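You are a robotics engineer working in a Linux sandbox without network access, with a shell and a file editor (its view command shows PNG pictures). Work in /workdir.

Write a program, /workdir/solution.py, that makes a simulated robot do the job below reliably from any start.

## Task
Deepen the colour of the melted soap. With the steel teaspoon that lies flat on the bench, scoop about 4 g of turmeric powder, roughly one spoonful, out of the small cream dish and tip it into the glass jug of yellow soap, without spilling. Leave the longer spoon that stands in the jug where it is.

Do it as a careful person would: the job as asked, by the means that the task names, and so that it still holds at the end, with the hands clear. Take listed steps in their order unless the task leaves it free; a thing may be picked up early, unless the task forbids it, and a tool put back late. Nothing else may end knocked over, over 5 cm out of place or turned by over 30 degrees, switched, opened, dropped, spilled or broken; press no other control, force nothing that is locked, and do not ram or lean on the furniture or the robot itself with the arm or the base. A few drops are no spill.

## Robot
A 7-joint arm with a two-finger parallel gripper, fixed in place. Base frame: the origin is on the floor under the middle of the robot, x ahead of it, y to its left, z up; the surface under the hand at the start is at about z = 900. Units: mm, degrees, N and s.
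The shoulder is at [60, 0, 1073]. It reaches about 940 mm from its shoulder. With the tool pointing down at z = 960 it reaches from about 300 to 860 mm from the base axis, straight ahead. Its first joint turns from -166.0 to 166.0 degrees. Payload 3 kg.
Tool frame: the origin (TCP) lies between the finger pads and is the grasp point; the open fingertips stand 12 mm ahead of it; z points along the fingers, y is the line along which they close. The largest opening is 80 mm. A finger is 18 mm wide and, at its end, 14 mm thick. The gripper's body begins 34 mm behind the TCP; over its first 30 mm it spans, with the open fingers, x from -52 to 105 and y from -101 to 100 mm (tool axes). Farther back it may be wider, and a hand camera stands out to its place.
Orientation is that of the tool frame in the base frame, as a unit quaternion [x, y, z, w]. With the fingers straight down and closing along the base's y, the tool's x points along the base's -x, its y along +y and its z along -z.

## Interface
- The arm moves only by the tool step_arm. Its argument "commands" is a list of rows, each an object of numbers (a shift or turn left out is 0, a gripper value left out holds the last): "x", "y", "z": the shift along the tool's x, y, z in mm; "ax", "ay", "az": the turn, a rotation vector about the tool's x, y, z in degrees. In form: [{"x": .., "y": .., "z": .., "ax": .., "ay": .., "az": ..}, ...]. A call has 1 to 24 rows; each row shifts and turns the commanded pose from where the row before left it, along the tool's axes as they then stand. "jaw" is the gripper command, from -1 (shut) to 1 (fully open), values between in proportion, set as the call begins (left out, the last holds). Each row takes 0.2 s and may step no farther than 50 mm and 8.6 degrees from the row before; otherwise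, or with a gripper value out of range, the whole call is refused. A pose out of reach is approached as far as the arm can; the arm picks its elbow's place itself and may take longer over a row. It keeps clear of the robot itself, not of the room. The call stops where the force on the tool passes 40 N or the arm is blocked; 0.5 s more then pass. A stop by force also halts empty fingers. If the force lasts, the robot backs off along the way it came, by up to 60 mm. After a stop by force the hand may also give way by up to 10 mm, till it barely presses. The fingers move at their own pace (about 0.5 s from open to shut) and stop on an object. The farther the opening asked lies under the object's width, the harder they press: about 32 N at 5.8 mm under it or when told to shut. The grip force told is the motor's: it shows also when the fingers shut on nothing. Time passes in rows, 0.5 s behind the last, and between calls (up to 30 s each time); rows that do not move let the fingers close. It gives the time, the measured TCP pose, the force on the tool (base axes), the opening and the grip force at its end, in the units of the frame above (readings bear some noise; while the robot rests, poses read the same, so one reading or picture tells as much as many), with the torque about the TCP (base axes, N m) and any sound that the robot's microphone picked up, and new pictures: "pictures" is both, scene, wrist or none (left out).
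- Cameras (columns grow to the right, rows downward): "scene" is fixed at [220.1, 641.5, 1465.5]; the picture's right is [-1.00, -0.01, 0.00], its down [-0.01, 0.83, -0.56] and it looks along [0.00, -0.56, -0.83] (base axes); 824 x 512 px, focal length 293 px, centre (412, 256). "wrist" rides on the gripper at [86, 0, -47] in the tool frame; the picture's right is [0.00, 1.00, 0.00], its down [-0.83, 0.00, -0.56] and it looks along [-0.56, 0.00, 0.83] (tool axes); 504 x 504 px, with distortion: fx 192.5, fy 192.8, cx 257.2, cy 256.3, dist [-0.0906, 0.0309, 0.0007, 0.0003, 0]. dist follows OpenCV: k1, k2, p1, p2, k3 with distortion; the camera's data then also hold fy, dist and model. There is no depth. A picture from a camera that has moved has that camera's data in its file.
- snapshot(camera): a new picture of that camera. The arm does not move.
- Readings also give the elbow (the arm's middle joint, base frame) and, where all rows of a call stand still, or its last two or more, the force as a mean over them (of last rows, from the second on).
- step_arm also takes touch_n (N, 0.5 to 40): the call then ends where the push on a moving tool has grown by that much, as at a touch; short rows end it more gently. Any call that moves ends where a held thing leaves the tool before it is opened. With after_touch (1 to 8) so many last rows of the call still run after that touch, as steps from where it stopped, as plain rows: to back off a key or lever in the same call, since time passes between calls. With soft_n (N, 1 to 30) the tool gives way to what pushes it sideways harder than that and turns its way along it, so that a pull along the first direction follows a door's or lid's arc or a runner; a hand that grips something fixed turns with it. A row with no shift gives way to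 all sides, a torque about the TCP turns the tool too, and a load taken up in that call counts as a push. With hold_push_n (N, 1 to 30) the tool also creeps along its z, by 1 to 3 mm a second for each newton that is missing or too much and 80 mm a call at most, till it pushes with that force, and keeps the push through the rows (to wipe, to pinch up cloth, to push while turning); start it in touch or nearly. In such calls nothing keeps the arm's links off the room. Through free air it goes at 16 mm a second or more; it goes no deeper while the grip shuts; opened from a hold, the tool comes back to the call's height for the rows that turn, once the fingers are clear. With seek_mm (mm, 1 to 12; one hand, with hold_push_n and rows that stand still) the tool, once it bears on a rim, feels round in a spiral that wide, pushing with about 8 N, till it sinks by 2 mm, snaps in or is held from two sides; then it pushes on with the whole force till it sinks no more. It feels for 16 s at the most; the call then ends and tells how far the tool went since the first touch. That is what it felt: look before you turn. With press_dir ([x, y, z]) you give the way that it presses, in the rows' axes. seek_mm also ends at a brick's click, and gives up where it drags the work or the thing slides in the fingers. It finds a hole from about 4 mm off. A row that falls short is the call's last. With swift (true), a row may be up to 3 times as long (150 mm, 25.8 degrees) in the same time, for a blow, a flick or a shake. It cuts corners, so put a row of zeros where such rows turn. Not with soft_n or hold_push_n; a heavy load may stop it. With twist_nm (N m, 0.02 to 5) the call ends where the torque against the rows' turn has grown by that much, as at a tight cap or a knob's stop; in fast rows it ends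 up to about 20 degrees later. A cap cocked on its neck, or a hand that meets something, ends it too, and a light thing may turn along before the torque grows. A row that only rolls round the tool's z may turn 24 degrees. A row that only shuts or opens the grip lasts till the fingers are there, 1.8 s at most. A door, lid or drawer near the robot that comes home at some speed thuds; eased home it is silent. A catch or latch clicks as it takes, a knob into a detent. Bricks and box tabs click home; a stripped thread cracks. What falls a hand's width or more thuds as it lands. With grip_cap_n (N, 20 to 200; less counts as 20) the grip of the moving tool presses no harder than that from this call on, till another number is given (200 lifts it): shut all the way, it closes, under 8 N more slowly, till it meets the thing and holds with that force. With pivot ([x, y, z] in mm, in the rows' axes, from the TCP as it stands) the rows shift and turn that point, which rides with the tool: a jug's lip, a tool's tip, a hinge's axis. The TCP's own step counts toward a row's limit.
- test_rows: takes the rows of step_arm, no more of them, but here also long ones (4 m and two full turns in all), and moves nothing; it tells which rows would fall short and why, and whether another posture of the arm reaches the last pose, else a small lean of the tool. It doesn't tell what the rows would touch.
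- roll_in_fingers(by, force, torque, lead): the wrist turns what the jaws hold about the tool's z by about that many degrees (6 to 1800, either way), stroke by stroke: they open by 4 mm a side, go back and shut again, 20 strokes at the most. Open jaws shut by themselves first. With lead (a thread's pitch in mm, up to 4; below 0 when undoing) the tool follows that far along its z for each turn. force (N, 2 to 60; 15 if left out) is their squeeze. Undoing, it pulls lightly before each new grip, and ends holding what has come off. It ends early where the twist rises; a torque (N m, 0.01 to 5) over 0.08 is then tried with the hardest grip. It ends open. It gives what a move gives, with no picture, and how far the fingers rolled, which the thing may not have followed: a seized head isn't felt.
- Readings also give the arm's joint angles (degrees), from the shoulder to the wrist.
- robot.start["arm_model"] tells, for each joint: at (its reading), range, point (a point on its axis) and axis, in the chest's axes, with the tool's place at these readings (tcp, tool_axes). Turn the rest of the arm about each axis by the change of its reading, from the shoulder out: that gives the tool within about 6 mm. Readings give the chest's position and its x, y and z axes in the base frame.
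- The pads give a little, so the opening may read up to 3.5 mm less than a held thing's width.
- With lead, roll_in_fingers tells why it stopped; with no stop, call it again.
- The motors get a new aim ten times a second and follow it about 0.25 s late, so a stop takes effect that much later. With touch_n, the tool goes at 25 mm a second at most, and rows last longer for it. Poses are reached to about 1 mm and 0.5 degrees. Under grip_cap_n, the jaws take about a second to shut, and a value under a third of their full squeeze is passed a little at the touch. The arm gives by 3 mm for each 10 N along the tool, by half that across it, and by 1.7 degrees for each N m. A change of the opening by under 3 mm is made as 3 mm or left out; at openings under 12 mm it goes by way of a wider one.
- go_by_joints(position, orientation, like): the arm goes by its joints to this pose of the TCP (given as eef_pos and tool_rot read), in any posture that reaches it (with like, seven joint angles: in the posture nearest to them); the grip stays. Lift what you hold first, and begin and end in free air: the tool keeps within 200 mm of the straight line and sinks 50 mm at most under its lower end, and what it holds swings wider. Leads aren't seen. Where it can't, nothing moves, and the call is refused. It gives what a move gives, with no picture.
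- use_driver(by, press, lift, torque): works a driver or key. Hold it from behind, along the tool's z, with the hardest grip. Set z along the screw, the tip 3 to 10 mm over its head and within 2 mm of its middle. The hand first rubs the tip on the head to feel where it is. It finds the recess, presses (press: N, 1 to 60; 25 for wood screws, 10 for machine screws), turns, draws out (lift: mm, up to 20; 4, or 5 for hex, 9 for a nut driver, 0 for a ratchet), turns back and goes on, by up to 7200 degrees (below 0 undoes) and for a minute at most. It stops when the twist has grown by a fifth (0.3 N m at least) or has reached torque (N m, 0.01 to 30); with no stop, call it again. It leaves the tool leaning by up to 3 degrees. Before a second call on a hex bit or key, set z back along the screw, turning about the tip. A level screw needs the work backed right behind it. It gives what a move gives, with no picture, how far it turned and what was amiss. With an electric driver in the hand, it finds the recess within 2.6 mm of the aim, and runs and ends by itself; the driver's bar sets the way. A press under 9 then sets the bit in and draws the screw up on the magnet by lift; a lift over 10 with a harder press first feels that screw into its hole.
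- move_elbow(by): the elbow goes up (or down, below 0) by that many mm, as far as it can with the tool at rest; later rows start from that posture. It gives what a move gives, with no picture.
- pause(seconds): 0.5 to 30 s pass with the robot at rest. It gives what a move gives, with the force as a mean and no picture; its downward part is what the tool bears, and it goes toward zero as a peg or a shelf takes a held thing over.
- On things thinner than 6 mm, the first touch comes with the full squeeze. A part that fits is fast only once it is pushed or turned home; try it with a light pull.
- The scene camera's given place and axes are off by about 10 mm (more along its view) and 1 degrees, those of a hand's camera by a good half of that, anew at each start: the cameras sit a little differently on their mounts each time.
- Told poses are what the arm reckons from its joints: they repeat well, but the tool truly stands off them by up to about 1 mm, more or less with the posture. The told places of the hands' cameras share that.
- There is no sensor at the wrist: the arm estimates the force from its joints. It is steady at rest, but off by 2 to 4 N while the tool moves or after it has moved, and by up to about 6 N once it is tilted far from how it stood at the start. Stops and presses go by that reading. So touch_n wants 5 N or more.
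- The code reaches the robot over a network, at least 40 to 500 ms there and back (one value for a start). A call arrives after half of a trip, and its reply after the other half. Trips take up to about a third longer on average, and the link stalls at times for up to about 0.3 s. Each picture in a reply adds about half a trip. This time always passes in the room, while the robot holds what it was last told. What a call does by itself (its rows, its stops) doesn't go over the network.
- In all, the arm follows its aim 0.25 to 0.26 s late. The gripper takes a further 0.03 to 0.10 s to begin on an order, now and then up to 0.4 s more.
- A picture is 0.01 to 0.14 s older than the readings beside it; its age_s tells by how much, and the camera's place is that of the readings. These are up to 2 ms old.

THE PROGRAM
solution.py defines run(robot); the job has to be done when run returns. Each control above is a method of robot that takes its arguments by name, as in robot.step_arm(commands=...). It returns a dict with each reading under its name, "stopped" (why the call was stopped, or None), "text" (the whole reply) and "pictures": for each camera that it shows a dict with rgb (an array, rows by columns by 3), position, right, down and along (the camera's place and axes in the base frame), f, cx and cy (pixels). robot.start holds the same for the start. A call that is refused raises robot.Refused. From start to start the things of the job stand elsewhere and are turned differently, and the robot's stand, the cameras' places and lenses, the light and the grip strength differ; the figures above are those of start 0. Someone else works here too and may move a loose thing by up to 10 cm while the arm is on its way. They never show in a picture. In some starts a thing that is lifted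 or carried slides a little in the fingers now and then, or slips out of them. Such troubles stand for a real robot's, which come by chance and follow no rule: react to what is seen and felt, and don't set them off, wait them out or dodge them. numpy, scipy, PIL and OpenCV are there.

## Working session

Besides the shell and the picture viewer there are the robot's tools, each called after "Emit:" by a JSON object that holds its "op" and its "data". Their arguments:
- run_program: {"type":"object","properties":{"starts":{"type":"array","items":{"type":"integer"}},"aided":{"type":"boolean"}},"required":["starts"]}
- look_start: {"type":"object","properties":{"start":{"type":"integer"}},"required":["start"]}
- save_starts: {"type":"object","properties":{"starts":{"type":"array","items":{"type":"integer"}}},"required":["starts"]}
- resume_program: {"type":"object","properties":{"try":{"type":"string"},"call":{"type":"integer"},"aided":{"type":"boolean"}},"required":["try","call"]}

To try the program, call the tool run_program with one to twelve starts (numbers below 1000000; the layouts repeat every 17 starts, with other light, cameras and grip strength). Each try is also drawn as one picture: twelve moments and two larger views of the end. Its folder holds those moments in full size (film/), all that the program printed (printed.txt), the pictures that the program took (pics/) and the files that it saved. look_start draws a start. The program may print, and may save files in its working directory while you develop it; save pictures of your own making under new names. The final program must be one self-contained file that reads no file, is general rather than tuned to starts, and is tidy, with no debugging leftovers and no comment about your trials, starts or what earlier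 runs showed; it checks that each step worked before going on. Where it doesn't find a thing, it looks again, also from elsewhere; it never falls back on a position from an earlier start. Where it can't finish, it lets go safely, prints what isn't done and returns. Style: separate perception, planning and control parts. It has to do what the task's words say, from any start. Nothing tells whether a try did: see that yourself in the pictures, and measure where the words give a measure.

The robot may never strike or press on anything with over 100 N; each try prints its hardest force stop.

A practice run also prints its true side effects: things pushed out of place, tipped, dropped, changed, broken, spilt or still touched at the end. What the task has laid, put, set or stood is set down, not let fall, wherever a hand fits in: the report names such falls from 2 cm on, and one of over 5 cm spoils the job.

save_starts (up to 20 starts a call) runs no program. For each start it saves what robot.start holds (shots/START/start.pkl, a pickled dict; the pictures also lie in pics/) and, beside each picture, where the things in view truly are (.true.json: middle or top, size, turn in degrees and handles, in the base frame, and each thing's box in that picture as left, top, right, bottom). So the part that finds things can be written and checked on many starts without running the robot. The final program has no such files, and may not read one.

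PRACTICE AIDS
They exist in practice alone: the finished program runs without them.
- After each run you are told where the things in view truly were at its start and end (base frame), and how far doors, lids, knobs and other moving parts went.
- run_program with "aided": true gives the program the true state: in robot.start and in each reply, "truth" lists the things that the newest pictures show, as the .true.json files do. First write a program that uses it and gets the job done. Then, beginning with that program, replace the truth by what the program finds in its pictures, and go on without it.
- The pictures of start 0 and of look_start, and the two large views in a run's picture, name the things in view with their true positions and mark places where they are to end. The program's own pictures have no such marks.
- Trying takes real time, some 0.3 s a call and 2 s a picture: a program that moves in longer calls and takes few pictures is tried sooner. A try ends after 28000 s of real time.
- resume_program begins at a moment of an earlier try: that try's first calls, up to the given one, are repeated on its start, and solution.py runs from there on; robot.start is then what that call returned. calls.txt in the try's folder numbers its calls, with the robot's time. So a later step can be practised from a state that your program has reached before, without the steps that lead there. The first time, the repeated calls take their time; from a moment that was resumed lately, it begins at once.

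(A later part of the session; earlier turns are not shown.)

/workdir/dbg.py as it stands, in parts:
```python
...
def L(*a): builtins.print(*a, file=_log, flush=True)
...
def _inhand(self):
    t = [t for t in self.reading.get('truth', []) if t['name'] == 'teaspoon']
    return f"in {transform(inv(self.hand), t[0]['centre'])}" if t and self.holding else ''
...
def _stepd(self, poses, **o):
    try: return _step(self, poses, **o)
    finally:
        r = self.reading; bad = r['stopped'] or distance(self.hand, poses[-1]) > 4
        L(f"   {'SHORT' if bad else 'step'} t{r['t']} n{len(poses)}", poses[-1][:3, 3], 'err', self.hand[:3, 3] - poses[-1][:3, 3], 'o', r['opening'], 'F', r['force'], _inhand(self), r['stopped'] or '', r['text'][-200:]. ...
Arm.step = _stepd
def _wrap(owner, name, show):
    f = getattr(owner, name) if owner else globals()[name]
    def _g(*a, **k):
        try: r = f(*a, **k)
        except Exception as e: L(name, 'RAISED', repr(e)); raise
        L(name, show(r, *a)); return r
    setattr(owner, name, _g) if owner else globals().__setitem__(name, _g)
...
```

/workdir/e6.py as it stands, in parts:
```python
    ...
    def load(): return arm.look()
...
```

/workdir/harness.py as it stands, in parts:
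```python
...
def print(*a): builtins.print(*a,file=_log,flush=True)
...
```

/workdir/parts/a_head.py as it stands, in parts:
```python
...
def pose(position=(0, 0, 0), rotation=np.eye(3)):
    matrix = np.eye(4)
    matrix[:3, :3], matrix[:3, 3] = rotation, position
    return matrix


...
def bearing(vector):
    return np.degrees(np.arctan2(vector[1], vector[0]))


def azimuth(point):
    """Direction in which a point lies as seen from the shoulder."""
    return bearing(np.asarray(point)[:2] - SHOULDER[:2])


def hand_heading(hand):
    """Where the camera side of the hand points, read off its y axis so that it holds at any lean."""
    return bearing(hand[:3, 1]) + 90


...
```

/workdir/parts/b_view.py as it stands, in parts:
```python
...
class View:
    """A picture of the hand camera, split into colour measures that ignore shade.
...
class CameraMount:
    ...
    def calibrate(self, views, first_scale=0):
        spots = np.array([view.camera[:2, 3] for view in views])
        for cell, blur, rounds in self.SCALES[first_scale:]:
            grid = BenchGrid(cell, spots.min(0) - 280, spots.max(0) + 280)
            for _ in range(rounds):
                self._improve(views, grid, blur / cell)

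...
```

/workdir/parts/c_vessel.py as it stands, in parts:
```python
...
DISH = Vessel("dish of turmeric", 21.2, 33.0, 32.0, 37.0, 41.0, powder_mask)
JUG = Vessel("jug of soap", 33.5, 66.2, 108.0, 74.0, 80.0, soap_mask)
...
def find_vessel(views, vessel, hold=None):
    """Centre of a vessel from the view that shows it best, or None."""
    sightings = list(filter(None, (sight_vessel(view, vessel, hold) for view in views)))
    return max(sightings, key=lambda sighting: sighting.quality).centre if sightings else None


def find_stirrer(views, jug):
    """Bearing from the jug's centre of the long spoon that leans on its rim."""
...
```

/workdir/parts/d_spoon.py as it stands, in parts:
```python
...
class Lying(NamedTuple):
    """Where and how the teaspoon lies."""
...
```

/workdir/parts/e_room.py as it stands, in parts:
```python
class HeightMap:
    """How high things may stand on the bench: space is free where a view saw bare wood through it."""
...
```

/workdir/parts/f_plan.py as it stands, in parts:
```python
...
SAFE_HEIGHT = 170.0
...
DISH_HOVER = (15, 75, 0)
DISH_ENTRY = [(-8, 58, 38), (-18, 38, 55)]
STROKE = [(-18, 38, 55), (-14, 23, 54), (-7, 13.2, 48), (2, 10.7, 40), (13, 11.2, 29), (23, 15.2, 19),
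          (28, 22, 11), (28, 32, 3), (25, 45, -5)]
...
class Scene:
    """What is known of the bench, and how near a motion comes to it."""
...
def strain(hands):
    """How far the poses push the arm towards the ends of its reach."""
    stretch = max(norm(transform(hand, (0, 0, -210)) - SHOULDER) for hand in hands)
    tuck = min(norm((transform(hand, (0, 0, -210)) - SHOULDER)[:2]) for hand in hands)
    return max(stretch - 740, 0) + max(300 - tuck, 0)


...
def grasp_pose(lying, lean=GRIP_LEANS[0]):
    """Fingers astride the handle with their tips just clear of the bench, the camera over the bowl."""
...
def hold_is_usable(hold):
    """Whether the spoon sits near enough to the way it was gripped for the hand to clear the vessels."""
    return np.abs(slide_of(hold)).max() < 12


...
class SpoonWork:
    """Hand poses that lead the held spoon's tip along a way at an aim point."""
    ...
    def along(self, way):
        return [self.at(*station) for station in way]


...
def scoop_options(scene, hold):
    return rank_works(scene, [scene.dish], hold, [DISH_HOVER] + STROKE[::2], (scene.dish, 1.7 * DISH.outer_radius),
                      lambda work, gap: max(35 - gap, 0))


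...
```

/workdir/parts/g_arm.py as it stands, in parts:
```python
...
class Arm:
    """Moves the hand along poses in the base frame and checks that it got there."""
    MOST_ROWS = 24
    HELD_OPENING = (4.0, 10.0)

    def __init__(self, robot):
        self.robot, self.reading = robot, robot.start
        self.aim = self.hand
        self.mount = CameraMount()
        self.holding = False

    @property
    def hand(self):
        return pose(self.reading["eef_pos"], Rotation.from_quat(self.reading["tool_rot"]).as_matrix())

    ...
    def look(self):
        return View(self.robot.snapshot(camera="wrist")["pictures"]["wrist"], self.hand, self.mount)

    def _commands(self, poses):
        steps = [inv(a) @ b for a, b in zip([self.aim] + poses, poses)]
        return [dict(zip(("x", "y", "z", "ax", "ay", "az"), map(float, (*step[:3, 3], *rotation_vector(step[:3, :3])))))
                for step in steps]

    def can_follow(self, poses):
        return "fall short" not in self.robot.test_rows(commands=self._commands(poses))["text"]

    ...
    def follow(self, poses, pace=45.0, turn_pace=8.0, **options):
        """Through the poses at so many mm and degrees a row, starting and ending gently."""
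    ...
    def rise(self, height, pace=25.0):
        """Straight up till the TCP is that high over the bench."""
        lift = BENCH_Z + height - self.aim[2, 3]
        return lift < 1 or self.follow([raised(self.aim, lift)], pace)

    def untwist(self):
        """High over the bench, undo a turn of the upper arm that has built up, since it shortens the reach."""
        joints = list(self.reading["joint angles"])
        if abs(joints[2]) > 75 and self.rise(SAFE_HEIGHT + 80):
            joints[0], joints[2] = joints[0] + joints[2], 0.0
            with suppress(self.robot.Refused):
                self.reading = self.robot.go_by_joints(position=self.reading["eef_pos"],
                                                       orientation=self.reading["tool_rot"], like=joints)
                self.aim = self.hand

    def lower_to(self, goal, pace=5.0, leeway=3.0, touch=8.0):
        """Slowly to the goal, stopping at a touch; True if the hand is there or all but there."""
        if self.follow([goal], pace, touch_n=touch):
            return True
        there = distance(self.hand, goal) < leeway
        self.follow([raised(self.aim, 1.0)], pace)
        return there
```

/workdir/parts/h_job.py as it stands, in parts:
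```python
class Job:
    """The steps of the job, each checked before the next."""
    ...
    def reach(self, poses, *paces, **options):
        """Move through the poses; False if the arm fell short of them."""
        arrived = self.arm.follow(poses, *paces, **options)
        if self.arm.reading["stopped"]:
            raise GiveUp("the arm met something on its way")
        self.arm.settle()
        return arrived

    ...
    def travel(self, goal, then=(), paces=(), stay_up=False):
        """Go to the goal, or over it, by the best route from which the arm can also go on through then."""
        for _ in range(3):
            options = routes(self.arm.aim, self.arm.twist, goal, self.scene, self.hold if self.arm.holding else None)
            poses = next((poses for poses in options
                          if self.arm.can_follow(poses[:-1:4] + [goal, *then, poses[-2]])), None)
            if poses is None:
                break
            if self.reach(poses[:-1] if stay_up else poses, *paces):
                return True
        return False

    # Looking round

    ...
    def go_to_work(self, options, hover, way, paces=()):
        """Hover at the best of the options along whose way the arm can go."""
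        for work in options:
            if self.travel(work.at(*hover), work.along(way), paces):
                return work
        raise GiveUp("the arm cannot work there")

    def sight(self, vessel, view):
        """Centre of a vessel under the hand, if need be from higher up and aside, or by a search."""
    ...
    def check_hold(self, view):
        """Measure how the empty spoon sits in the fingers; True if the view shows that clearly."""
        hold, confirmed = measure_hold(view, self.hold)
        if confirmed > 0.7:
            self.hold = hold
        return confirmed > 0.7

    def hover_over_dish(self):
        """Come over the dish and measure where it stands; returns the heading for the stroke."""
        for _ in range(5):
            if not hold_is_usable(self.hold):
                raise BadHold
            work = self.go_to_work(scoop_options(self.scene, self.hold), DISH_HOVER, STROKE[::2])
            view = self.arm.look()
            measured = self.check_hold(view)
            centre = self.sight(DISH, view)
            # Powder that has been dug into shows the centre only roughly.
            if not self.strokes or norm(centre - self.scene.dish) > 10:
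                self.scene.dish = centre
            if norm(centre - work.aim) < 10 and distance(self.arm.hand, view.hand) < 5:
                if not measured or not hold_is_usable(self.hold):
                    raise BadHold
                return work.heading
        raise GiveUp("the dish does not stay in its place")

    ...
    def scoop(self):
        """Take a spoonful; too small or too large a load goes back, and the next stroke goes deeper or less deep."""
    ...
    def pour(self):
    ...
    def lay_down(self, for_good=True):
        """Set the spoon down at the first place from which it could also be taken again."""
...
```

```bash
cd /workdir && cat mk.sh && cat runs/040_start1021/printed.txt && cat > e10.py <<'EOF'

import json
from PIL import Image
def _setup(job, d, names, home):
    views = []
    for n in names:
        pic = json.load(open(f'/workdir/runs/{d}/pics/{n}_wrist.json')); pic['rgb'] = np.array(Image.open(f'/workdir/runs/{d}/pics/{n}_wrist.png').convert('RGB'))
        views.append(View(pic, np.eye(4), job.arm.mount))
    job.views = views; job.arm.mount.calibrate(views)
    jug = find_vessel(views, JUG)
    job.scene = Scene(find_vessel(views, DISH), jug, find_stirrer(views, jug), HeightMap(views))
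    job.home = job.place = home; job.touched = job.arm.holding = True
    job.hold = inv(grasp_pose(Lying())) @ Lying().pose
def run(robot):
    job = Job(robot)
    _setup(job, '040_start1021', ['003', '007', '010', '014'], Lying(52, 692, -78))
    L(robot.start['text'])
    L('dish', job.scene.dish, 'jug', job.scene.jug)
    view = job.arm.look()
    job.check_hold(view)
    c = job.sight(DISH, view)
    heading = bearing((job.arm.hand @ job.hold)[:2, 0])
    L('heading', heading, 'twist', heading - azimuth(c))
    for w in scoop_options(job.scene, job.hold)[:12]:
        L('opt', w.heading - azimuth(w.aim), strain(w.along(DISH_ENTRY)), strain(w.along(STROKE)))
    work = SpoonWork(c, heading, job.hold)
    L(robot.test_rows(commands=job.arm._commands(work.along(DISH_ENTRY)))['text'])
    L(robot.test_rows(commands=job.arm._commands(work.along(STROKE[::2])))['text'])
    L(job.arm.follow(work.along(DISH_ENTRY), 15))
    L(job.arm.reading['text'])
EOF
cat dbg.py e10.py > /tmp/x.py && ./mk.sh /tmp/x.py
```

```text
#!/bin/bash
cat parts/a_head.py parts/b_view.py parts/d_spoon.py parts/c_vessel.py parts/e_room.py parts/f_plan.py parts/g_arm.py parts/h_job.py parts/i_run.py "$@" > solution.py
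python -c "import ast;ast.parse(open('solution.py').read())"
Stopped: the arm fell short.
Stopped: the arm fell short.
Not done: no turmeric has gone into the jug.
Not done: the teaspoon may not be back in its place.
```

Emit:
{"op": "resume_program", "data": {"try": "040_start1021", "call": 122, "aided": true}}

```text
start 1021: the program ran to its end; ended at 130 s after 4 calls; force stops 0; side effects: teaspoon is still touched; picture: runs/042_start1021/film.png
truly, at the start (base frame, mm): teaspoon middle [307.0, 288.0, 907.0], turned 31.0 degrees; small dish middle [358.0, 542.0, 916.0], turned -161.0 degrees; glass measuring jug middle [558.0, 390.0, 954.0], turned 152.0 degrees; kitchen scale tare button middle [208.0, 604.0, 919.0], slid to -0.0 (shut 0.0, open 2.0); kitchen scale middle [230.0, 704.0, 909.0], turned -45.0 degrees
truly, at the end (base frame, mm): teaspoon middle [320.0, 501.0, 979.0], turned 47.0 degrees; small dish middle [358.0, 542.0, 916.0], turned -161.0 degrees; glass measuring jug middle [558.0, 390.0, 954.0], turned 152.0 degrees; kitchen scale tare button middle [208.0, 604.0, 919.0], slid to -0.0 (shut 0.0, open 2.0); kitchen scale middle [230.0, 704.0, 909.0], turned -45.0 degrees; stirring spoon middle [567.0, 425.0, 965.0], turned -147.0 degrees; lemongrass oil bottle middle [645.0, 450.0, 939.0], turned -35.0 degrees; wooden spatula middle [675.0, 577.0, 906.0], turned -43.0 degrees; black bottle cap middle [710.0, 431.0, 908.0], turned -45.0 degrees
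truly, parts that move: kitchen scale tare button slides from 0 (shut) to 2 (open) mm: -0 at the start, -0 to -0 on the way, -0 at the end; microwave start button slides from 0 (shut) to 2 (open) mm: -0 at the start, -0 to -0 on the way, -0 at the end; microwave stop button slides from 0 (shut) to 2 (open) mm: -0 at the start, -0 to -0 on the way, -0 at the end
```

```bash
cd /workdir && cat runs/042_start1021/log.txt | cut -c1-900; cat runs/042_start1021/printed.txt
```

```text
taken
dish [359.6 542.5] jug [541.7 398.7]
  look 0 run ('teasp', [322.0, 503.0, 972.0], 46.0, 5) ('small', [358.0, 542.0, 916.0], -161.0, 0)
measure_hold tip [-0.8  0.1  1.3] ypr [ 0.4 -0.8  2.8] q0.98
sight [359.2 543.4]
heading 46.323049053620046 twist -14.842446698363212
opt 345.0 0 0
opt 355.0 0 0
opt 365.0 0 0
opt 335.0 0 0
opt 165.0 0 3.2686241414351116
opt 175.0 0 8.027886015907598
opt 185.0 0 9.632021209632171
opt 155.0 0 0
opt 325.0 0 0
opt 195.00000000000003 0 8.052536479369223
opt 375.0 0 0
opt 205.00000000000003 0 3.317486160944668
would fall short: row 1, 2 (row 1: joint 1 at its end (1 is at the shoulder); short by 29.0 mm and 29.0 degrees; another posture of the arm reaches the last pose)
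would fall short: row 1, 2, 3, 4, 5 (row 1: joint 1 at its end (1 is at the shoulder); short by 32.0 mm and 47.0 degrees; another posture of the arm reaches the last pose)
   SHORT t130.1 n9 [ 312.2  495.5 1016.7] err [ -7.2  -9.4 -27. ] o 6.6 F [0.1, -0.8, -2.6] in [20.8  0.4 11.4]  houlder); short by 6.0 mm and 6.0 degrees) joints allow a turn about the tool's z of: [240.0, -80.0] chest position: [0.1, -0.0, 1073.0] chest axes: [[1.0, 0.0, 0.0], [0.0, 1.0, 0.0], [0.0, 0.0, 1.0]]
False
t: 130.1
eef_pos: [305.0, 486.1, 989.7]
tool_rot: [0.919, 0.393, 0.018, 0.0]
force: [0.1, -0.8, -2.6]
ft_torque: [-0.18, 0.25, -0.04]
opening: 6.6
finger_force: 23.5
joint angles: [163.7, -43.4, -91.2, 122.8, -50.9, 65.5, -128.6]
elbow: [293.1, 18.0, 1301.2]
out of reach, approached as far as the arm can: row 3 (row 3: joint 1 at its end (1 is at the shoulder); short by 6.0 mm and 6.0 degrees)
joints allow a turn about the tool's z of: [240.0, -80.0]
chest position: [0.1, -0.0, 1073.0]
chest axes: [[1.0, 0.0, 0.0], [0.0, 1.0, 0.0], [0.0, 0.0, 1.0]]
```

```bash
cd /workdir && cat > t37.py <<'EOF'
import pickle, glob, sys, numpy as np, re
sys.path.insert(0,'.')
exec(open('parts/a_head.py').read())
def twist_of(hand): return (hand_heading(hand) - azimuth(hand[:3, 3]) - 45) % 360 + 45
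for d in sorted(glob.glob('runs/03[3-9]_*')+glob.glob('runs/041_*')):
    out=[]
    for f in sorted(glob.glob(d+'/snap*')):
        tag=f.split('_')[-1][:-4]
        if tag not in ('hoveroverdish','stroke','hoveroverjug','tipout'): continue
        r,_=pickle.load(open(f,'rb'))
        h=pose(r['eef_pos'],Rotation.from_quat(r['tool_rot']).as_matrix()); j=r['joint angles']
        if tag in ('hoveroverdish','hoveroverjug'):
            out.append(f"{tag[9:]} az{azimuth(h[:3,3]):.0f} tw{twist_of(h):.0f} j1={j[0]:.0f} j3={j[2]:.0f} j7={j[6]:.0f}")
    if out: print(int(d.split('start')[1])%17, d[5:], ' | '.join(out[:1]+out[-1:]))
EOF
python t37.py | sort -n
```

```text
0 033_start221 dish az57 tw81 j1=45 j3=12 j7=93 | jug az47 tw268 j1=22 j3=35 j7=-64
0 035_start238 dish az57 tw81 j1=44 j3=13 j7=93 | jug az47 tw258 j1=26 j3=29 j7=-59
1 033_start222 dish az63 tw343 j1=77 j3=-14 j7=-158 | jug az47 tw268 j1=31 j3=22 j7=-71
1 035_start239 dish az63 tw343 j1=48 j3=16 j7=-156 | jug az47 tw258 j1=37 j3=17 j7=-62
1 041_start1021 dish az63 tw343 j1=71 j3=-7 j7=-157 | jug az47 tw268 j1=63 j3=-12 j7=-75
2 033_start223 dish az61 tw91 j1=65 j3=-8 j7=78 | jug az51 tw259 j1=48 j3=11 j7=-66
2 035_start240 dish az61 tw91 j1=65 j3=-9 j7=78 | jug az50 tw259 j1=50 j3=11 j7=-67
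3 033_start224 dish az80 tw262 j1=61 j3=25 j7=-79 | jug az57 tw248 j1=41 j3=23 j7=-52
3 035_start241 dish az79 tw262 j1=66 j3=19 j7=-76 | jug az56 tw259 j1=48 j3=14 j7=-64
4 033_start225 dish az73 tw266 j1=70 j3=6 j7=-73 | jug az51 tw259 j1=63 j3=-8 j7=-68
4 035_start242 dish az73 tw266 j1=-5 j3=86 j7=-54 | jug az51 tw259 j1=12 j3=59 j7=-53
5 033_start226 dish az73 tw269 j1=64 j3=22 j7=-77 | jug az54 tw259 j1=52 j3=12 j7=-66
5 035_start243 dish az73 tw269 j1=71 j3=8 j7=-80 | jug az55 tw260 j1=62 j3=-4 j7=-71
6 033_start227 dish az65 tw264 j1=77 j3=-8 j7=-68 | jug az51 tw259 j1=71 j3=-18 j7=-72
6 035_start244 dish az65 tw264 j1=45 j3=24 j7=-76 | jug az51 tw268 j1=40 j3=19 j7=-71
7 033_start228 dish az75 tw264 j1=72 j3=6 j7=-71 | jug az51 tw259 j1=58 j3=0 j7=-61
7 035_start245 dish az75 tw264 j1=62 j3=16 j7=-74 | jug az52 tw268 j1=50 j3=6 j7=-72
8 033_start229 dish az21 tw366 j1=23 j3=-3 j7=-188 | jug az2 tw239 j1=4 j3=3 j7=-47
8 035_start246 dish az21 tw366 j1=27 j3=-6 j7=-188 | jug az2 tw238 j1=2 j3=5 j7=-48
9 034_start230 dish az51 tw308 j1=44 j3=9 j7=-116 | jug az51 tw259 j1=47 j3=11 j7=-65
10 034_start231 dish az80 tw277 j1=70 j3=13 j7=-82 | jug az56 tw249 j1=68 j3=-8 j7=-59
11 034_start232 dish az85 tw264 j1=77 j3=12 j7=-72 | dish az84 tw265 j1=77 j3=11 j7=-74
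11 035_start232 dish az85 tw264 j1=82 j3=7 j7=-71 | jug az51 tw259 j1=63 j3=-6 j7=-66
12 034_start233 dish az75 tw265 j1=74 j3=5 j7=-71 | jug az47 tw257 j1=64 j3=-14 j7=-69
13 034_start234 dish az60 tw279 j1=58 j3=7 j7=-87 | jug az47 tw258 j1=57 j3=-6 j7=-67
14 034_start235 dish az75 tw269 j1=51 j3=47 j7=-69 | jug az55 tw259 j1=31 j3=41 j7=-60
14 041_start1034 dish az63 tw81 j1=77 j3=-23 j7=84 | jug az55 tw258 j1=63 j3=-4 j7=-71
15 034_start236 dish az53 tw296 j1=58 j3=-2 j7=-99 | jug az51 tw258 j1=58 j3=-2 j7=-65
16 034_start237 dish az60 tw266 j1=45 j3=18 j7=-73 | jug az51 tw259 j1=52 j3=4 j7=-69
```

```bash
cd /workdir && grep -c go_by runs/040_*/calls.txt; grep -l move_elbow runs/*/calls.txt; python - <<'EOF'
s=open('e10.py').read()
i=s.index("    L(robot.test_rows(commands=job.arm._commands(work.along(DISH_ENTRY)))")
s=s[:i]+'''    for by in (50, 200, 200):
        r = robot.move_elbow(by=by)
        L(r['text'])
    job.arm.reading = r
    L(robot.test_rows(commands=job.arm._commands(work.along(DISH_ENTRY)))['text'])
    L(robot.test_rows(commands=job.arm._commands(work.along(STROKE[::2])))['text'])
    L(job.arm.follow(work.along(DISH_ENTRY), 15))
    L(job.arm.reading['text'])
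'''
open('e10.py','w').write(s)
EOF
cat dbg.py e10.py > /tmp/x.py && ./mk.sh /tmp/x.py
```

```text
runs/040_start1019/calls.txt:0
runs/040_start1020/calls.txt:0
runs/040_start1021/calls.txt:0
runs/040_start1022/calls.txt:0
runs/040_start1023/calls.txt:0
runs/040_start1024/calls.txt:0
runs/040_start1025/calls.txt:0
runs/040_start1034/calls.txt:0
runs/040_start1045/calls.txt:0
runs/040_start1050/calls.txt:0
```

Emit:
{"op": "resume_program", "data": {"try": "040_start1021", "call": 122, "aided": true}}

```text
start 1021: the program ran to its end; ended at 132 s after 7 calls; force stops 0; side effects: teaspoon is still touched; picture: runs/043_start1021/film.png
truly, at the start (base frame, mm): teaspoon middle [307.0, 288.0, 907.0], turned 31.0 degrees; small dish middle [358.0, 542.0, 916.0], turned -161.0 degrees; glass measuring jug middle [558.0, 390.0, 954.0], turned 152.0 degrees; kitchen scale tare button middle [208.0, 604.0, 919.0], slid to -0.0 (shut 0.0, open 2.0); kitchen scale middle [230.0, 704.0, 909.0], turned -45.0 degrees
truly, at the end (base frame, mm): teaspoon middle [321.0, 501.0, 979.0], turned 47.0 degrees; small dish middle [358.0, 542.0, 916.0], turned -161.0 degrees; glass measuring jug middle [558.0, 390.0, 954.0], turned 152.0 degrees; kitchen scale tare button middle [208.0, 604.0, 919.0], slid to -0.0 (shut 0.0, open 2.0); kitchen scale middle [230.0, 704.0, 909.0], turned -45.0 degrees; stirring spoon middle [567.0, 425.0, 965.0], turned -147.0 degrees; lemongrass oil bottle middle [645.0, 450.0, 939.0], turned -35.0 degrees; wooden spatula middle [675.0, 577.0, 906.0], turned -43.0 degrees; black bottle cap middle [710.0, 431.0, 908.0], turned -45.0 degrees
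truly, parts that move: kitchen scale tare button slides from 0 (shut) to 2 (open) mm: -0 at the start, -0 to -0 on the way, -0 at the end
```

```bash
cd /workdir && grep -v -E "^(opt|chest|ft_t|finger)" runs/043_start1021/log.txt | cut -c1-400; cat runs/043_start1021/printed.txt
```

```text
taken
dish [359.6 542.5] jug [541.7 398.7]
  look 0 run ('teasp', [322.0, 503.0, 972.0], 46.0, 5) ('small', [358.0, 542.0, 916.0], -161.0, 0)
measure_hold tip [-0.9  0.1  0.7] ypr [ 0.4 -0.5  3. ] q0.98
sight [359.  543.2]
heading 46.28227746874528 twist -14.88874779307477
t: 128.6
eef_pos: [306.4, 486.5, 979.8]
tool_rot: [0.916, 0.388, 0.095, -0.039]
force: [-1.5, 0.3, -0.9]
opening: 6.6
joint angles: [163.3, -13.9, -99.5, 132.8, -29.6, 36.9, -141.0]
elbow: [169.1, 52.1, 1377.0]
out of reach, approached as far as the arm can: row 1
t: 129.5
eef_pos: [306.4, 486.5, 979.8]
tool_rot: [0.916, 0.388, 0.095, -0.039]
force: [-1.6, 0.2, -0.9]
opening: 6.6
joint angles: [163.3, -13.9, -99.5, 132.8, -29.6, 36.9, -141.0]
elbow: [169.1, 52.1, 1377.0]
out of reach, approached as far as the arm can: row 1
t: 130.5
eef_pos: [306.4, 486.5, 979.8]
tool_rot: [0.916, 0.388, 0.095, -0.039]
force: [-1.7, 0.2, -0.9]
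opening: 6.6
joint angles: [163.3, -13.9, -99.5, 132.8, -29.6, 36.9, -141.0]
elbow: [169.1, 52.1, 1377.0]
out of reach, approached as far as the arm can: row 1
would fall short: row 1, 2 (row 1: joint 1 at its end (1 is at the shoulder); short by 29.0 mm and 28.0 degrees; another posture of the arm reaches the last pose)
would fall short: row 1, 2, 3, 4, 5 (row 1: joint 1 at its end (1 is at the shoulder); short by 32.0 mm and 47.0 degrees; another posture of the arm reaches the last pose)
   SHORT t132.4 n9 [ 312.2  495.3 1016.6] err [ -5.9  -9.4 -26.9] o 6.6 F [-1.1, 0.2, 0.1] in [20.7  0.1 11.4]  ); short by 6.0 mm and 6.0 degrees) joints allow a turn about the tool's z of: [250.0, -80.0] chest position: [0.1, -0.0, 1073.0] chest axes: [[1.0, -0.0001, 0.0], [0.0001, 1.0, 0.0], [0.0, 0.0, 1.0]]
False
t: 132.4
eef_pos: [306.3, 485.9, 989.7]
tool_rot: [0.919, 0.393, 0.019, -0.001]
force: [-1.1, 0.2, 0.1]
opening: 6.6
joint angles: [163.7, -43.2, -91.3, 122.7, -50.7, 65.3, -128.8]
elbow: [292.0, 17.9, 1302.1]
out of reach, approached as far as the arm can: row 3 (row 3: joint 1 at its end (1 is at the shoulder); short by 6.0 mm and 6.0 degrees)
joints allow a turn about the tool's z of: [250.0, -80.0]
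```

```bash
cd /workdir && python - <<'EOF'
p='parts/g_arm.py'; s=open(p).read()
old=s[s.index("    def untwist(self):"):s.index("    def lower_to(")]
new='''    def untwist(self):
        """High over the bench, undo a turn of the upper arm that shortens the reach; True if there was one."""
        if abs(self.reading["joint angles"][2]) < self.MOST_TWISTED or not self.rise(SAFE_HEIGHT + 80):
            return False
        joints = list(self.reading["joint angles"])
        joints[0], joints[2] = joints[0] + joints[2], 0.0
        with suppress(self.robot.Refused):
            self.reading = self.robot.go_by_joints(position=self.reading["eef_pos"],
                                                   orientation=self.reading["tool_rot"], like=joints)
            self.aim = self.hand
        return True

'''
s=s.replace(old,new).replace("    HELD_OPENING = (4.0, 10.0)\n","    HELD_OPENING = (4.0, 10.0)\n    MOST_TWISTED = 50.0\n")
open(p,'w').write(s)
p='parts/h_job.py'; s=open(p).read()
old=s[s.index("            if poses is None:\n                break\n            if self.reach(poses[:-1]"):s.index("        return False\n\n    # Looking round")]
new='''            if poses and self.reach(poses[:-1] if stay_up else poses, *paces) and self.arm.can_follow([goal, *then]):
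                return True
            untwisted = not self.loaded and self.arm.untwist()
            if not poses and not untwisted:
                break
'''
s=s.replace(old,new)
s=s.replace('''        for _ in range(5):
            if not hold_is_usable(self.hold):
                raise BadHold
            work = self.go_to_work(scoop_options(self.scene, self.hold), DISH_HOVER, STROKE[::2])
''','''        for visit in range(6):
            if not hold_is_usable(self.hold):
                raise BadHold
            work = self.go_to_work(scoop_options(self.scene, self.hold), DISH_HOVER, STROKE[::2])
            if not visit and self.arm.untwist():
                continue
''')
open(p,'w').write(s)
EOF
sed -n '/def travel/,/# Looking round/p' parts/h_job.py
cat > e10.py <<'EOF'

import json
from PIL import Image
def _setup(job, d, names, home):
    views = []
    for n in names:
        pic = json.load(open(f'/workdir/runs/{d}/pics/{n}_wrist.json')); pic['rgb'] = np.array(Image.open(f'/workdir/runs/{d}/pics/{n}_wrist.png').convert('RGB'))
        views.append(View(pic, np.eye(4), job.arm.mount))
    job.views = views; job.arm.mount.calibrate(views)
    jug = find_vessel(views, JUG)
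    job.scene = Scene(find_vessel(views, DISH), jug, find_stirrer(views, jug), HeightMap(views))
    job.home = job.place = home; job.touched = job.arm.holding = True
    job.hold = inv(grasp_pose(Lying())) @ Lying().pose
def run(robot):
    job = Job(robot)
    _setup(job, '040_start1021', ['003', '007', '010', '014'], Lying(307, 288, 31))
    job.scoop(); job.pour(); job.lay_down()
EOF
python - <<'EOF'
s=open('/workdir/dbg.py').read()
s=s.replace("'F', r['force'], _inhand(self)","'F', r['force'], 'j', np.array(r['joint angles'][:3]).round(), _inhand(self)")
s+='''_wrap(Arm, 'untwist', lambda r, s: f"{r} {s.reading['joint angles']} {s.reading['eef_pos']} {s.reading['stopped']}")\n'''
open('/workdir/dbg.py','w').write(s)
EOF
cat dbg.py e10.py > /tmp/x.py && ./mk.sh /tmp/x.py
```

```text
    def travel(self, goal, then=(), paces=(), stay_up=False):
        """Go to the goal, or over it, by the best route from which the arm can also go on through then."""
        for _ in range(3):
            options = routes(self.arm.aim, self.arm.twist, goal, self.scene, self.hold if self.arm.holding else None)
            poses = next((poses for poses in options
                          if self.arm.can_follow(poses[:-1:4] + [goal, *then, poses[-2]])), None)
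            if poses and self.reach(poses[:-1] if stay_up else poses, *paces) and self.arm.can_follow([goal, *then]):
                return True
            untwisted = not self.loaded and self.arm.untwist()
            if not poses and not untwisted:
                break
        return False

    # Looking round
```

Emit:
{"op": "resume_program", "data": {"try": "040_start1021", "call": 119, "aided": true}}

```text
start 1021: the program ran to its end; ended at 174 s after 30 calls; force stops 0; side effects: none; picture: runs/044_start1021/film.png
truly, at the start (base frame, mm): teaspoon middle [307.0, 288.0, 907.0], turned 31.0 degrees; small dish middle [358.0, 542.0, 916.0], turned -161.0 degrees; glass measuring jug middle [558.0, 390.0, 954.0], turned 152.0 degrees; kitchen scale tare button middle [208.0, 604.0, 919.0], slid to -0.0 (shut 0.0, open 2.0); kitchen scale middle [230.0, 704.0, 909.0], turned -45.0 degrees
truly, at the end (base frame, mm): teaspoon middle [307.0, 287.0, 907.0], turned 31.0 degrees; small dish middle [358.0, 542.0, 916.0], turned -161.0 degrees; glass measuring jug middle [558.0, 390.0, 954.0], turned 152.0 degrees; stirring spoon middle [567.0, 425.0, 965.0], turned -147.0 degrees; kitchen scale tare button middle [208.0, 604.0, 919.0], slid to -0.0 (shut 0.0, open 2.0); lemongrass oil bottle middle [645.0, 450.0, 939.0], turned -35.0 degrees; soap mould middle [693.0, 163.0, 914.0], turned -45.0 degrees; kitchen scale middle [230.0, 704.0, 909.0], turned -45.0 degrees
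truly, parts that move: kitchen scale tare button slides from 0 (shut) to 2 (open) mm: -0 at the start, -0 to -0 on the way, -0 at the end; microwave start button slides from 0 (shut) to 2 (open) mm: -0 at the start, -0 to -0 on the way, -0 at the end; microwave stop button slides from 0 (shut) to 2 (open) mm: -0 at the start, -0 to -0 on the way, -0 at the end
```

```bash
cd /workdir && cut -c1-200 runs/044_start1021/log.txt | head -80; cat runs/044_start1021/printed.txt
```

```text
   step t126.7 n8 [305.2 486.  979.9] err [1.4 0.1 0.8] o 6.6 F [2.4, -1.3, -2.0] j [163. -12. -99.] in [20.2 -0.  11.3]  
   NOGO 6 twist 343->343 would fall short: row 2, 3, 4, 5, 6 (row 2: joint 1 at its end (1 is at the shoulder); short by 32.0 mm and 45.0 degrees; another posture of the arm reaches the last pose)
   step t129.3 n9 [ 306.  486. 1150.] err [-0.  -0.1  0.4] o 6.6 F [-0.1, -0.4, -1.2] j [133. -22. -62.] in [20.6  0.3 12. ]  
untwist True [75.1, -9.8, -10.3, 121.1, -6.8, 57.0, -157.9] [305.8, 485.5, 1150.4] None
   step t134.0 n6 [305.2 486.  979.9] err [ 0.4  0.  -0.3] o 6.6 F [0.9, -2.0, -1.5] j [73.  2. -9.] in [20.2 -0.1 12. ]  
go_to_work twist 345 of [345, 335, 355, 365, 155, 165]
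untwist False [72.9, 1.9, -9.2, 134.4, -6.5, 32.5, -157.0] [305.6, 486.0, 979.6] None
  look 0 hoveroverdish ('teasp', [321.0, 502.0, 972.0], 46.0, 5) ('small', [358.0, 542.0, 916.0], -161.0, 0)
measure_hold tip [-1.4  0.4  1.4] ypr [ 0.3 -0.9  3. ] q0.97
sight [359.3 543.6]
   step t137.1 n9 [ 312.8  495.8 1016.2] err [-0.2 -0.7  0.8] o 6.6 F [2.1, 0.1, -0.2] j [67. 34. -9.] in [20.2 -0.1 12.4]  
  look 1 stroke ('teasp', [317.0, 499.0, 993.0], 46.0, 56) ('small', [358.0, 542.0, 916.0], -161.0, 0)
follow_slide same
   step t143.0 n24 [312.6 495.5 941.9] err [-0.1  0.2 -0.6] o 6.6 F [-1.3, -2.1, -0.6] j [ 76.   8. -12.] in [20.6 -0.  12.4]  
   step t144.4 n4 [310.5 493.4 955.3] err [-0.3 -0.  -0.7] o 6.6 F [-1.3, -0.9, -2.8] j [ 76.   5. -12.] in [20.3  0.7 12.1]  
  look 2 stroke ('teasp', [327.0, 510.0, 949.0], 46.0, 5) ('small', [358.0, 542.0, 916.0], -161.0, 0)
powder_share 0.98
scoop None
   step t146.8 n7 [ 310.3  493.4 1050.9] err [ 0.4 -0.4  0.7] o 6.6 F [-1.3, -2.3, -1.1] j [ 75.  -4. -10.] in [20.2  0.  12. ]  
   step t151.9 n21 [ 467.9  435.8 1051.3] err [-0.2  0.9 -0.3] o 6.6 F [-0.5, -1.1, -1.0] j [ 68.  13. -18.] in [20.5 -0.5 12.6]  
go_to_work twist 275 of [275, 265, 255, 245, 235, 225]
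  look 3 hoveroverjug ('teasp', [484.0, 419.0, 1045.0], -45.0, 5) ('small', [358.0, 542.0, 916.0], -161.0, 0)
sight [542.5 400.1]
   step t157.3 n21 [ 513.4  391.8 1113.8] err [ 0.6  0.6 -0.4] o 6.6 F [0.6, 3.9, -2.8] j [ 33.  26. -15.] in [21.2 -0.2 12. ]  
   step t159.0 n5 [ 513.8  392.1 1113.6] err [-0.1  0.1  0. ] o 6.6 F [0.6, 1.2, -1.4] j [ 33.  26. -15.] in [20.3  0.1 12.5]  
   step t162.5 n14 [ 468.7  437.2 1051.3] err [-0.2 -0.2  0. ] o 6.6 F [-0.9, -1.5, 0.8] j [ 66.  13. -16.] in [20.1  0.3 12.9]  
  look 4 tipout ('teasp', [484.0, 420.0, 1045.0], -46.0, 5) ('small', [358.0, 542.0, 916.0], -161.0, 0)
measure_hold tip [-4.8  0.4 32.7] ypr [ -0.  -23.6 -25.9] q0.58
powder_share 0.00
pour None
   step t168.3 n14 [287.8 276.9 945.7] err [-1.2 -0.2  0.7] o 6.6 F [-0.1, 0.5, -1.2] j [ 73. -27. -25.] in [20.5 -0.2 11.8]  
  look 5 laydown ('teasp', [306.0, 288.0, 938.0], 31.0, 2) ('small', [358.0, 542.0, 916.0], -161.0, 0)
measure_hold tip [-0.6  0.3  0.6] ypr [ 0.1 -0.5  3.2] q0.97
   step t171.1 n8 [287.3 276.4 916.3] err [ 0.1 -0.   0.7] o 6.6 F [-0.3, -0.1, 0.5] j [ 72. -20. -26.] in [20.2  0.5 12.4]  
   step t172.2 n1 [287.3 276.4 916.3] err [ 0.1 -0.   0.8] o 24.4 F [-0.4, -0.1, 0.7] j [ 72. -20. -26.]   
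   step t174.2 n7 [ 287.3  276.4 1020. ] err [ 0.7 -0.2  0.9] o 24.4 F [0.5, -0.4, -1.5] j [ 75. -38. -24.]   
lay_down None
```

```bash
cd /workdir && ls runs | tail -4 && ls runs/040_start1034/pics | grep png | head -12 && grep -n "untwist" parts/*.py && sed -e "s/040_start1021', \['003', '007', '010', '014'\], Lying(307, 288, 31)/040_start1034', ['003', '007', '010', '014'], Lying(0, 0, 0)/" -e "s/job.scoop(); job.pour(); job.lay_down()/job.scoop(); job.pour()/" e10.py > e11.py && tail -5 e11.py && cat dbg.py e11.py > /tmp/x.py && ./mk.sh /tmp/x.py
```

```text
041_start1034
042_start1021
043_start1021
044_start1021
000_scene.png
000_wrist.png
003_wrist.png
007_wrist.png
010_wrist.png
014_wrist.png
019_wrist.png
022_wrist.png
029_wrist.png
032_wrist.png
036_wrist.png
041_wrist.png
parts/g_arm.py:91:    def untwist(self):
parts/h_job.py:42:            untwisted = not self.loaded and self.arm.untwist()
parts/h_job.py:43:            if not poses and not untwisted:
parts/h_job.py:131:        self.arm.untwist()
parts/h_job.py:194:            if not visit and self.arm.untwist():
    job.hold = inv(grasp_pose(Lying())) @ Lying().pose
def run(robot):
    job = Job(robot)
    _setup(job, '040_start1034', ['003', '007', '010', '014'], Lying(0, 0, 0))
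    job.scoop(); job.pour()
```

Emit:
{"op": "resume_program", "data": {"try": "040_start1034", "call": 33, "aided": true}}

```text
start 1034: the program crashed; ended at 154 s after 208 calls; force stops 0; side effects: teaspoon is still touched; picture: runs/045_start1034/film.png
truly, at the start (base frame, mm): teaspoon middle [52.0, 692.0, 907.0], turned -78.0 degrees; small dish middle [329.0, 709.0, 916.0], turned 79.0 degrees; glass measuring jug middle [558.0, 532.0, 954.0], turned 152.0 degrees; kitchen scale tare button middle [208.0, 745.0, 919.0], slid to -0.0 (shut 0.0, open 2.0); stirring spoon middle [567.0, 566.0, 965.0], turned -147.0 degrees
truly, at the end (base frame, mm): teaspoon middle [373.0, 679.0, 986.0], turned 143.0 degrees; small dish middle [329.0, 709.0, 916.0], turned 79.0 degrees; glass measuring jug middle [558.0, 532.0, 954.0], turned 152.0 degrees; kitchen scale tare button middle [208.0, 745.0, 919.0], slid to -0.0 (shut 0.0, open 2.0); kitchen scale middle [229.0, 845.0, 909.0], turned -45.0 degrees; melting jug middle [516.0, 912.0, 972.0], turned -15.0 degrees; wooden spatula middle [675.0, 718.0, 906.0], turned -43.0 degrees; cube of soap base middle [365.0, 969.0, 916.0], turned -45.0 degrees; cube of soap base middle [388.0, 991.0, 916.0], turned -51.0 degrees; cube of soap base middle [342.0, 991.0, 916.0], turned -39.0 degrees; cube of soap base middle [410.0, 1014.0, 916.0], turned -38.0 degrees; cube of soap base middle [364.0, 1015.0, 916.0], turned -42.0 degrees; lid middle [664.0, 898.0, 992.0], turned -35.0 degrees; black bottle cap middle [717.0, 817.0, 974.0], turned -55.0 degrees; cube of soap base middle [319.0, 1015.0, 916.0], turned -47.0 degrees; honey jar middle [664.0, 898.0, 948.0], turned -35.0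 degrees
truly, parts that move: kitchen scale tare button slides from 0 (shut) to 2 (open) mm: -0 at the start, -0 to -0 on the way, -0 at the end; microwave time dial turns from 0 (shut) to 330 (open) degrees: 0 at the start, 0 to 0 on the way, 0 at the end; microwave start button slides from 0 (shut) to 2 (open) mm: -0 at the start, -0 to -0 on the way, -0 at the end; microwave stop button slides from 0 (shut) to 2 (open) mm: -0 at the start, -0 to -0 on the way, -0 at the end
Traceback (most recent call last):
  File "solution.py", line 1484, in run
    job.scoop(); job.pour()
    ~~~~~~~~~^^
  File "solution.py", line 1447, in _g
    try: r = f(*a, **k)
             ~^^^^^^^^^
  File "solution.py", line 1284, in scoop
    work, share = self.stroke(self.hover_over_dish())
                              ~~~~~~~~~~~~~~~~~~~~^^
  File "solution.py", line 1252, in hover_over_dish
    raise BadHold
<run_path>.BadHold
```

```bash
cd /workdir && cut -c1-260 runs/045_start1034/log.txt | head -60; cat runs/045_start1034/printed.txt
```

```text
   step t59.5 n6 [254.4 730.9 979.9] err [ 0.7 -0.1 -0. ] o 6.7 F [0.9, 0.5, 0.7] j [77. 45.  1.] in [22.  -1.  14.8]  
go_to_work twist 275 of [275, 75, 285, 295, 305, 85]
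untwist False [77.4, 45.0, 0.6, 64.9, -13.0, 71.4, -82.0] [255.1, 730.8, 979.9] None
  look 0 hoveroverdish ('teasp', [279.0, 725.0, 970.0], -16.0, 5) ('small', [329.0, 709.0, 916.0], 79.0, 0)
measure_hold tip [ 1.1  0.6 -7.3] ypr [-0.2  4.4  0.6] q0.90
sight [332.2 708.1]
   step t62.4 n9 [ 266.   726.1 1018.8] err [0.2 0.  0.7] o 6.5 F [-3.9, -2.0, -0.3] j [53. 50. 21.] in [21.2 -0.7 17. ]  
  look 1 stroke ('teasp', [272.0, 725.0, 993.0], -15.0, 57) ('small', [329.0, 709.0, 916.0], 79.0, 0)
follow_slide tip [  1.8   0.6 -12.3] ypr [-0.1  7.4  0.6]
   step t68.2 n24 [262.9 726.9 941.4] err [ 0.2 -0.1 -0.1] o 6.5 F [1.2, 0.6, 1.2] j [84. 48. -6.] in [21.3 -0.2 15.5]  
   step t69.7 n4 [260.1 727.7 954.7] err [ 0.7 -0.8 -0.6] o 6.5 F [1.4, 2.5, 1.3] j [84. 48. -6.] in [21.5 -0.2 15.7]  
  look 2 stroke ('teasp', [286.0, 720.0, 949.0], -15.0, 9) ('small', [329.0, 709.0, 916.0], 79.0, 0)
powder_share 0.71
   step t74.7 n20 [ 312.1  713.  1040.4] err [ 0.6 -0.4 -0.7] o 6.5 F [-4.6, -2.9, -1.4] j [45. 63. 28.] in [21.2  0.  17.3]  
   step t76.3 n5 [ 312.5  712.8 1040. ] err [0.2 0.3 0.2] o 6.5 F [-5.6, -3.0, -0.6] j [45. 63. 28.] in [20.6 -0.4 17.2]  
   step t79.8 n14 [260.1 727.7 994.7] err [-0.1  0.3  1. ] o 6.5 F [1.7, 1.0, 0.9] j [84. 46. -5.] in [21.  -0.2 16.2]  
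  look 3 tipout ('teasp', [285.0, 721.0, 990.0], -15.0, 9) ('small', [329.0, 709.0, 916.0], 79.0, 0)
measure_hold tip [ -0.2   0.8 -12.2] ypr [0.1 7.4 4.5] q0.97
powder_share 0.00
   NOGO 13 twist 270->375 would fall short: row 8 (row 8: the arm is stretched; short by 6.0 mm and 8.0 degrees; another posture of the arm reaches the last pose)
   NOGO 13 twist 270->375 would fall short: row 8 (row 8: the arm is stretched; short by 6.0 mm and 8.0 degrees; another posture of the arm reaches the last pose)
   NOGO 13 twist 270->375 would fall short: row 8 (row 8: the arm is stretched; short by 6.0 mm and 7.0 degrees; another posture of the arm reaches the last pose)
   NOGO 13 twist 270->375 would fall short: row 8 (row 8: the arm is stretched; short by 6.0 mm and 8.0 degrees; another posture of the arm reaches the last pose)
   NOGO 13 twist 270->375 would fall short: row 8 (row 8: the arm is stretched; short by 6.0 mm and 8.0 degrees; another posture of the arm reaches the last pose)
   NOGO 13 twist 270->375 would fall short: row 8 (row 8: the arm is stretched; short by 6.0 mm and 8.0 degrees; another posture of the arm reaches the last pose)
   NOGO 13 twist 270->375 would fall short: row 8 (row 8: the arm is stretched; short by 6.0 mm and 8.0 degrees; another posture of the arm reaches the last pose)
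   NOGO 13 twist 270->375 would fall short: row 2, 3, 4, 8 (row 2: the arm is stretched; short by 27.0 mm and 7.0 degrees; another posture of the arm reaches the last pose)
   NOGO 13 twist 270->377 would fall short: row 8 (row 8: the arm is stretched; short by 6.0 mm and 8.0 degrees; another posture of the arm reaches the last pose)
   NOGO 13 twist 270->377 would fall short: row 8 (row 8: the arm is stretched; short by 6.0 mm and 8.0 degrees; another posture of the arm reaches the last pose)
   NOGO 13 twist 270->377 would fall short: row 8 (row 8: the arm is stretched; short by 6.0 mm and 8.0 degrees; another posture of the arm reaches the last pose)
   NOGO 13 twist 270->377 would fall short: row 8 (row 8: the arm is stretched; short by 6.0 mm and 8.0 degrees; another posture of the arm reaches the last pose)
   NOGO 13 twist 270->377 would fall short: row 8 (row 8: the arm is stretched; short by 6.0 mm and 8.0 degrees; another posture of the arm reaches the last pose)
   NOGO 13 twist 270->377 would fall short: row 8 (row 8: the arm is stretched; short by 6.0 mm and 8.0 degrees; another posture of the arm reaches the last pose)
   NOGO 13 twist 270->377 would fall short: row 8 (row 8: the arm is stretched; short by 6.0 mm and 8.0 degrees; another posture of the arm reaches the last pose)
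   NOGO 13 twist 270->377 would fall short: row 2, 3, 4, 8 (row 2: the arm is stretched; short by 27.0 mm and 7.0 degrees; another posture of the arm reaches the last pose)
   NOGO 13 twist 270->75 would fall short: row 8, 9, 10, 11, 12 (row 8: joint 7 at its end (1 is at the shoulder); short by 40.0 mm and 55.0 degrees; another posture of the arm reaches the last pose)
   NOGO 13 twist 270->75 would fall short: row 8, 9, 10, 11, 12 (row 8: joint 7 at its end (1 is at the shoulder); short by 40.0 mm and 55.0 degrees; another posture of the arm reaches the last pose)
   NOGO 13 twist 270->75 would fall short: row 8, 9, 10, 11, 12 (row 8: joint 7 at its end (1 is at the shoulder); short by 40.0 mm and 55.0 degrees; another posture of the arm reaches the last pose)
   NOGO 13 twist 270->75 would fall short: row 8, 9, 10, 11, 12 (row 8: joint 7 at its end (1 is at the shoulder); short by 40.0 mm and 55.0 degrees; another posture of the arm reaches the last pose)
   NOGO 13 twist 270->75 would fall short: row 2, 3, 4, 5, 6, 8, 9, 10, 11, 12 (row 2: the arm is stretched; short by 11.0 mm and 20.0 degrees; another posture of the arm reaches the last pose)
   NOGO 13 twist 270->75 would fall short: row 2, 3, 4, 5, 6, 7, 8, 13 (row 2: the arm is stretched; short by 18.0 mm and 27.0 degrees; another posture of the arm reaches the last pose)
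   NOGO 13 twist 270->75 would fall short: row 2, 3, 4, 5, 6, 7, 8, 13 (row 2: the arm is stretched; short by 38.0 mm and 31.0 degrees; another posture of the arm reaches the last pose)
   NOGO 13 twist 270->75 would fall short: row 2, 3, 4, 5, 6, 7, 8, 13 (row 2: the arm is stretched; short by 64.0 mm and 32.0 degrees; another posture of the arm reaches the last pose)
   NOGO 13 twist 270->377 would fall short: row 8, 9, 10, 11, 12, 13 (row 8: joint 7 at its end (1 is at the shoulder); short by 39.0 mm and 55.0 degrees; another posture of the arm reaches the last pose)
   NOGO 13 twist 270->377 would fall short: row 8, 9, 10, 11, 12, 13 (row 8: joint 7 at its end (1 is at the shoulder); short by 39.0 mm and 55.0 degrees; another posture of the arm reaches the last pose)
   NOGO 13 twist 270->377 would fall short: row 2, 3, 8, 9, 10, 11, 12, 13 (row 2: the arm is stretched; short by 8.0 mm and 11.0 degrees; another posture of the arm reaches the last pose)
   NOGO 13 twist 270->377 would fall short: row 7, 8, 9, 10, 11, 12, 13 (row 7: joint 7 at its end (1 is at the shoulder); short by 4.0 mm and 1.0 degrees; another posture of the arm reaches the last pose)
   NOGO 13 twist 270->377 would fall short: row 2, 3, 4, 5, 6, 8, 9, 10, 11, 12, 13 (row 2: the arm is stretched; short by 15.0 mm and 34.0 degrees; another posture of the arm reaches the last pose)
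   NOGO 13 twist 270->377 would fall short: row 2, 3, 4, 5, 8 (row 2: the arm is stretched; short by 20.0 mm and 38.0 degrees; another posture of the arm reaches the last pose)
   NOGO 13 twist 270->377 would fall short: row 2, 3, 4, 5, 6, 8 (row 2: the arm is stretched; short by 40.0 mm and 42.0 degrees; another posture of the arm reaches the last pose)
   NOGO 13 twist 270->377 would fall short: row 2, 3, 4, 5, 6, 8 (row 2: the arm is stretched; short by 66.0 mm and 44.0 degrees; another posture of the arm reaches the last pose)
untwist False [83.5, 46.3, -4.8, 61.8, -22.2, 76.5, -78.2] [260.0, 728.0, 995.7] None
   NOGO 13 twist 270->366 would fall short: row 8, 9 (row 8: the arm is stretched; short by 7.0 mm and 9.0 degrees; another posture of the arm reaches the last pose)
   NOGO 13 twist 270->366 would fall short: row 8, 9 (row 8: the arm is stretched; short by 7.0 mm and 9.0 degrees; another posture of the arm reaches the last pose)
   NOGO 13 twist 270->366 would fall short: row 8, 9 (row 8: the arm is stretched; short by 7.0 mm and 9.0 degrees; another posture of the arm reaches the last pose)
   NOGO 13 twist 270->366 would fall short: row 8, 9 (row 8: the arm is stretched; short by 7.0 mm and 9.0 degrees; another posture of the arm reaches the last pose)
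   NOGO 13 twist 270->366 would fall short: row 8, 9 (row 8: the arm is stretched; short by 7.0 mm and 9.0 degrees; another posture of the arm reaches the last pose)
   NOGO 13 twist 270->366 would fall short: row 8, 9 (row 8: the arm is stretched; short by 7.0 mm and 9.0 degrees; another posture of the arm reaches the last pose)
   NOGO 13 twist 270->366 would fall short: row 8, 9 (row 8: the arm is stretched; short by 7.0 mm and 9.0 degrees; another posture of the arm reaches the last pose)
   NOGO 13 twist 270->366 would fall short: row 2, 3, 4, 8, 9 (row 2: the arm is stretched; short by 31.0 mm and 7.0 degrees; another posture of the arm reaches the last pose)
Traceback (most recent call last):
  File "solution.py", line 1484, in run
    job.scoop(); job.pour()
    ~~~~~~~~~^^
  File "solution.py", line 1447, in _g
    try: r = f(*a, **k)
             ~^^^^^^^^^
  File "solution.py", line 1284, in scoop
    work, share = self.stroke(self.hover_over_dish())
                              ~~~~~~~~~~~~~~~~~~~~^^
  File "solution.py", line 1252, in hover_over_dish
    raise BadHold
<run_path>.BadHold
```

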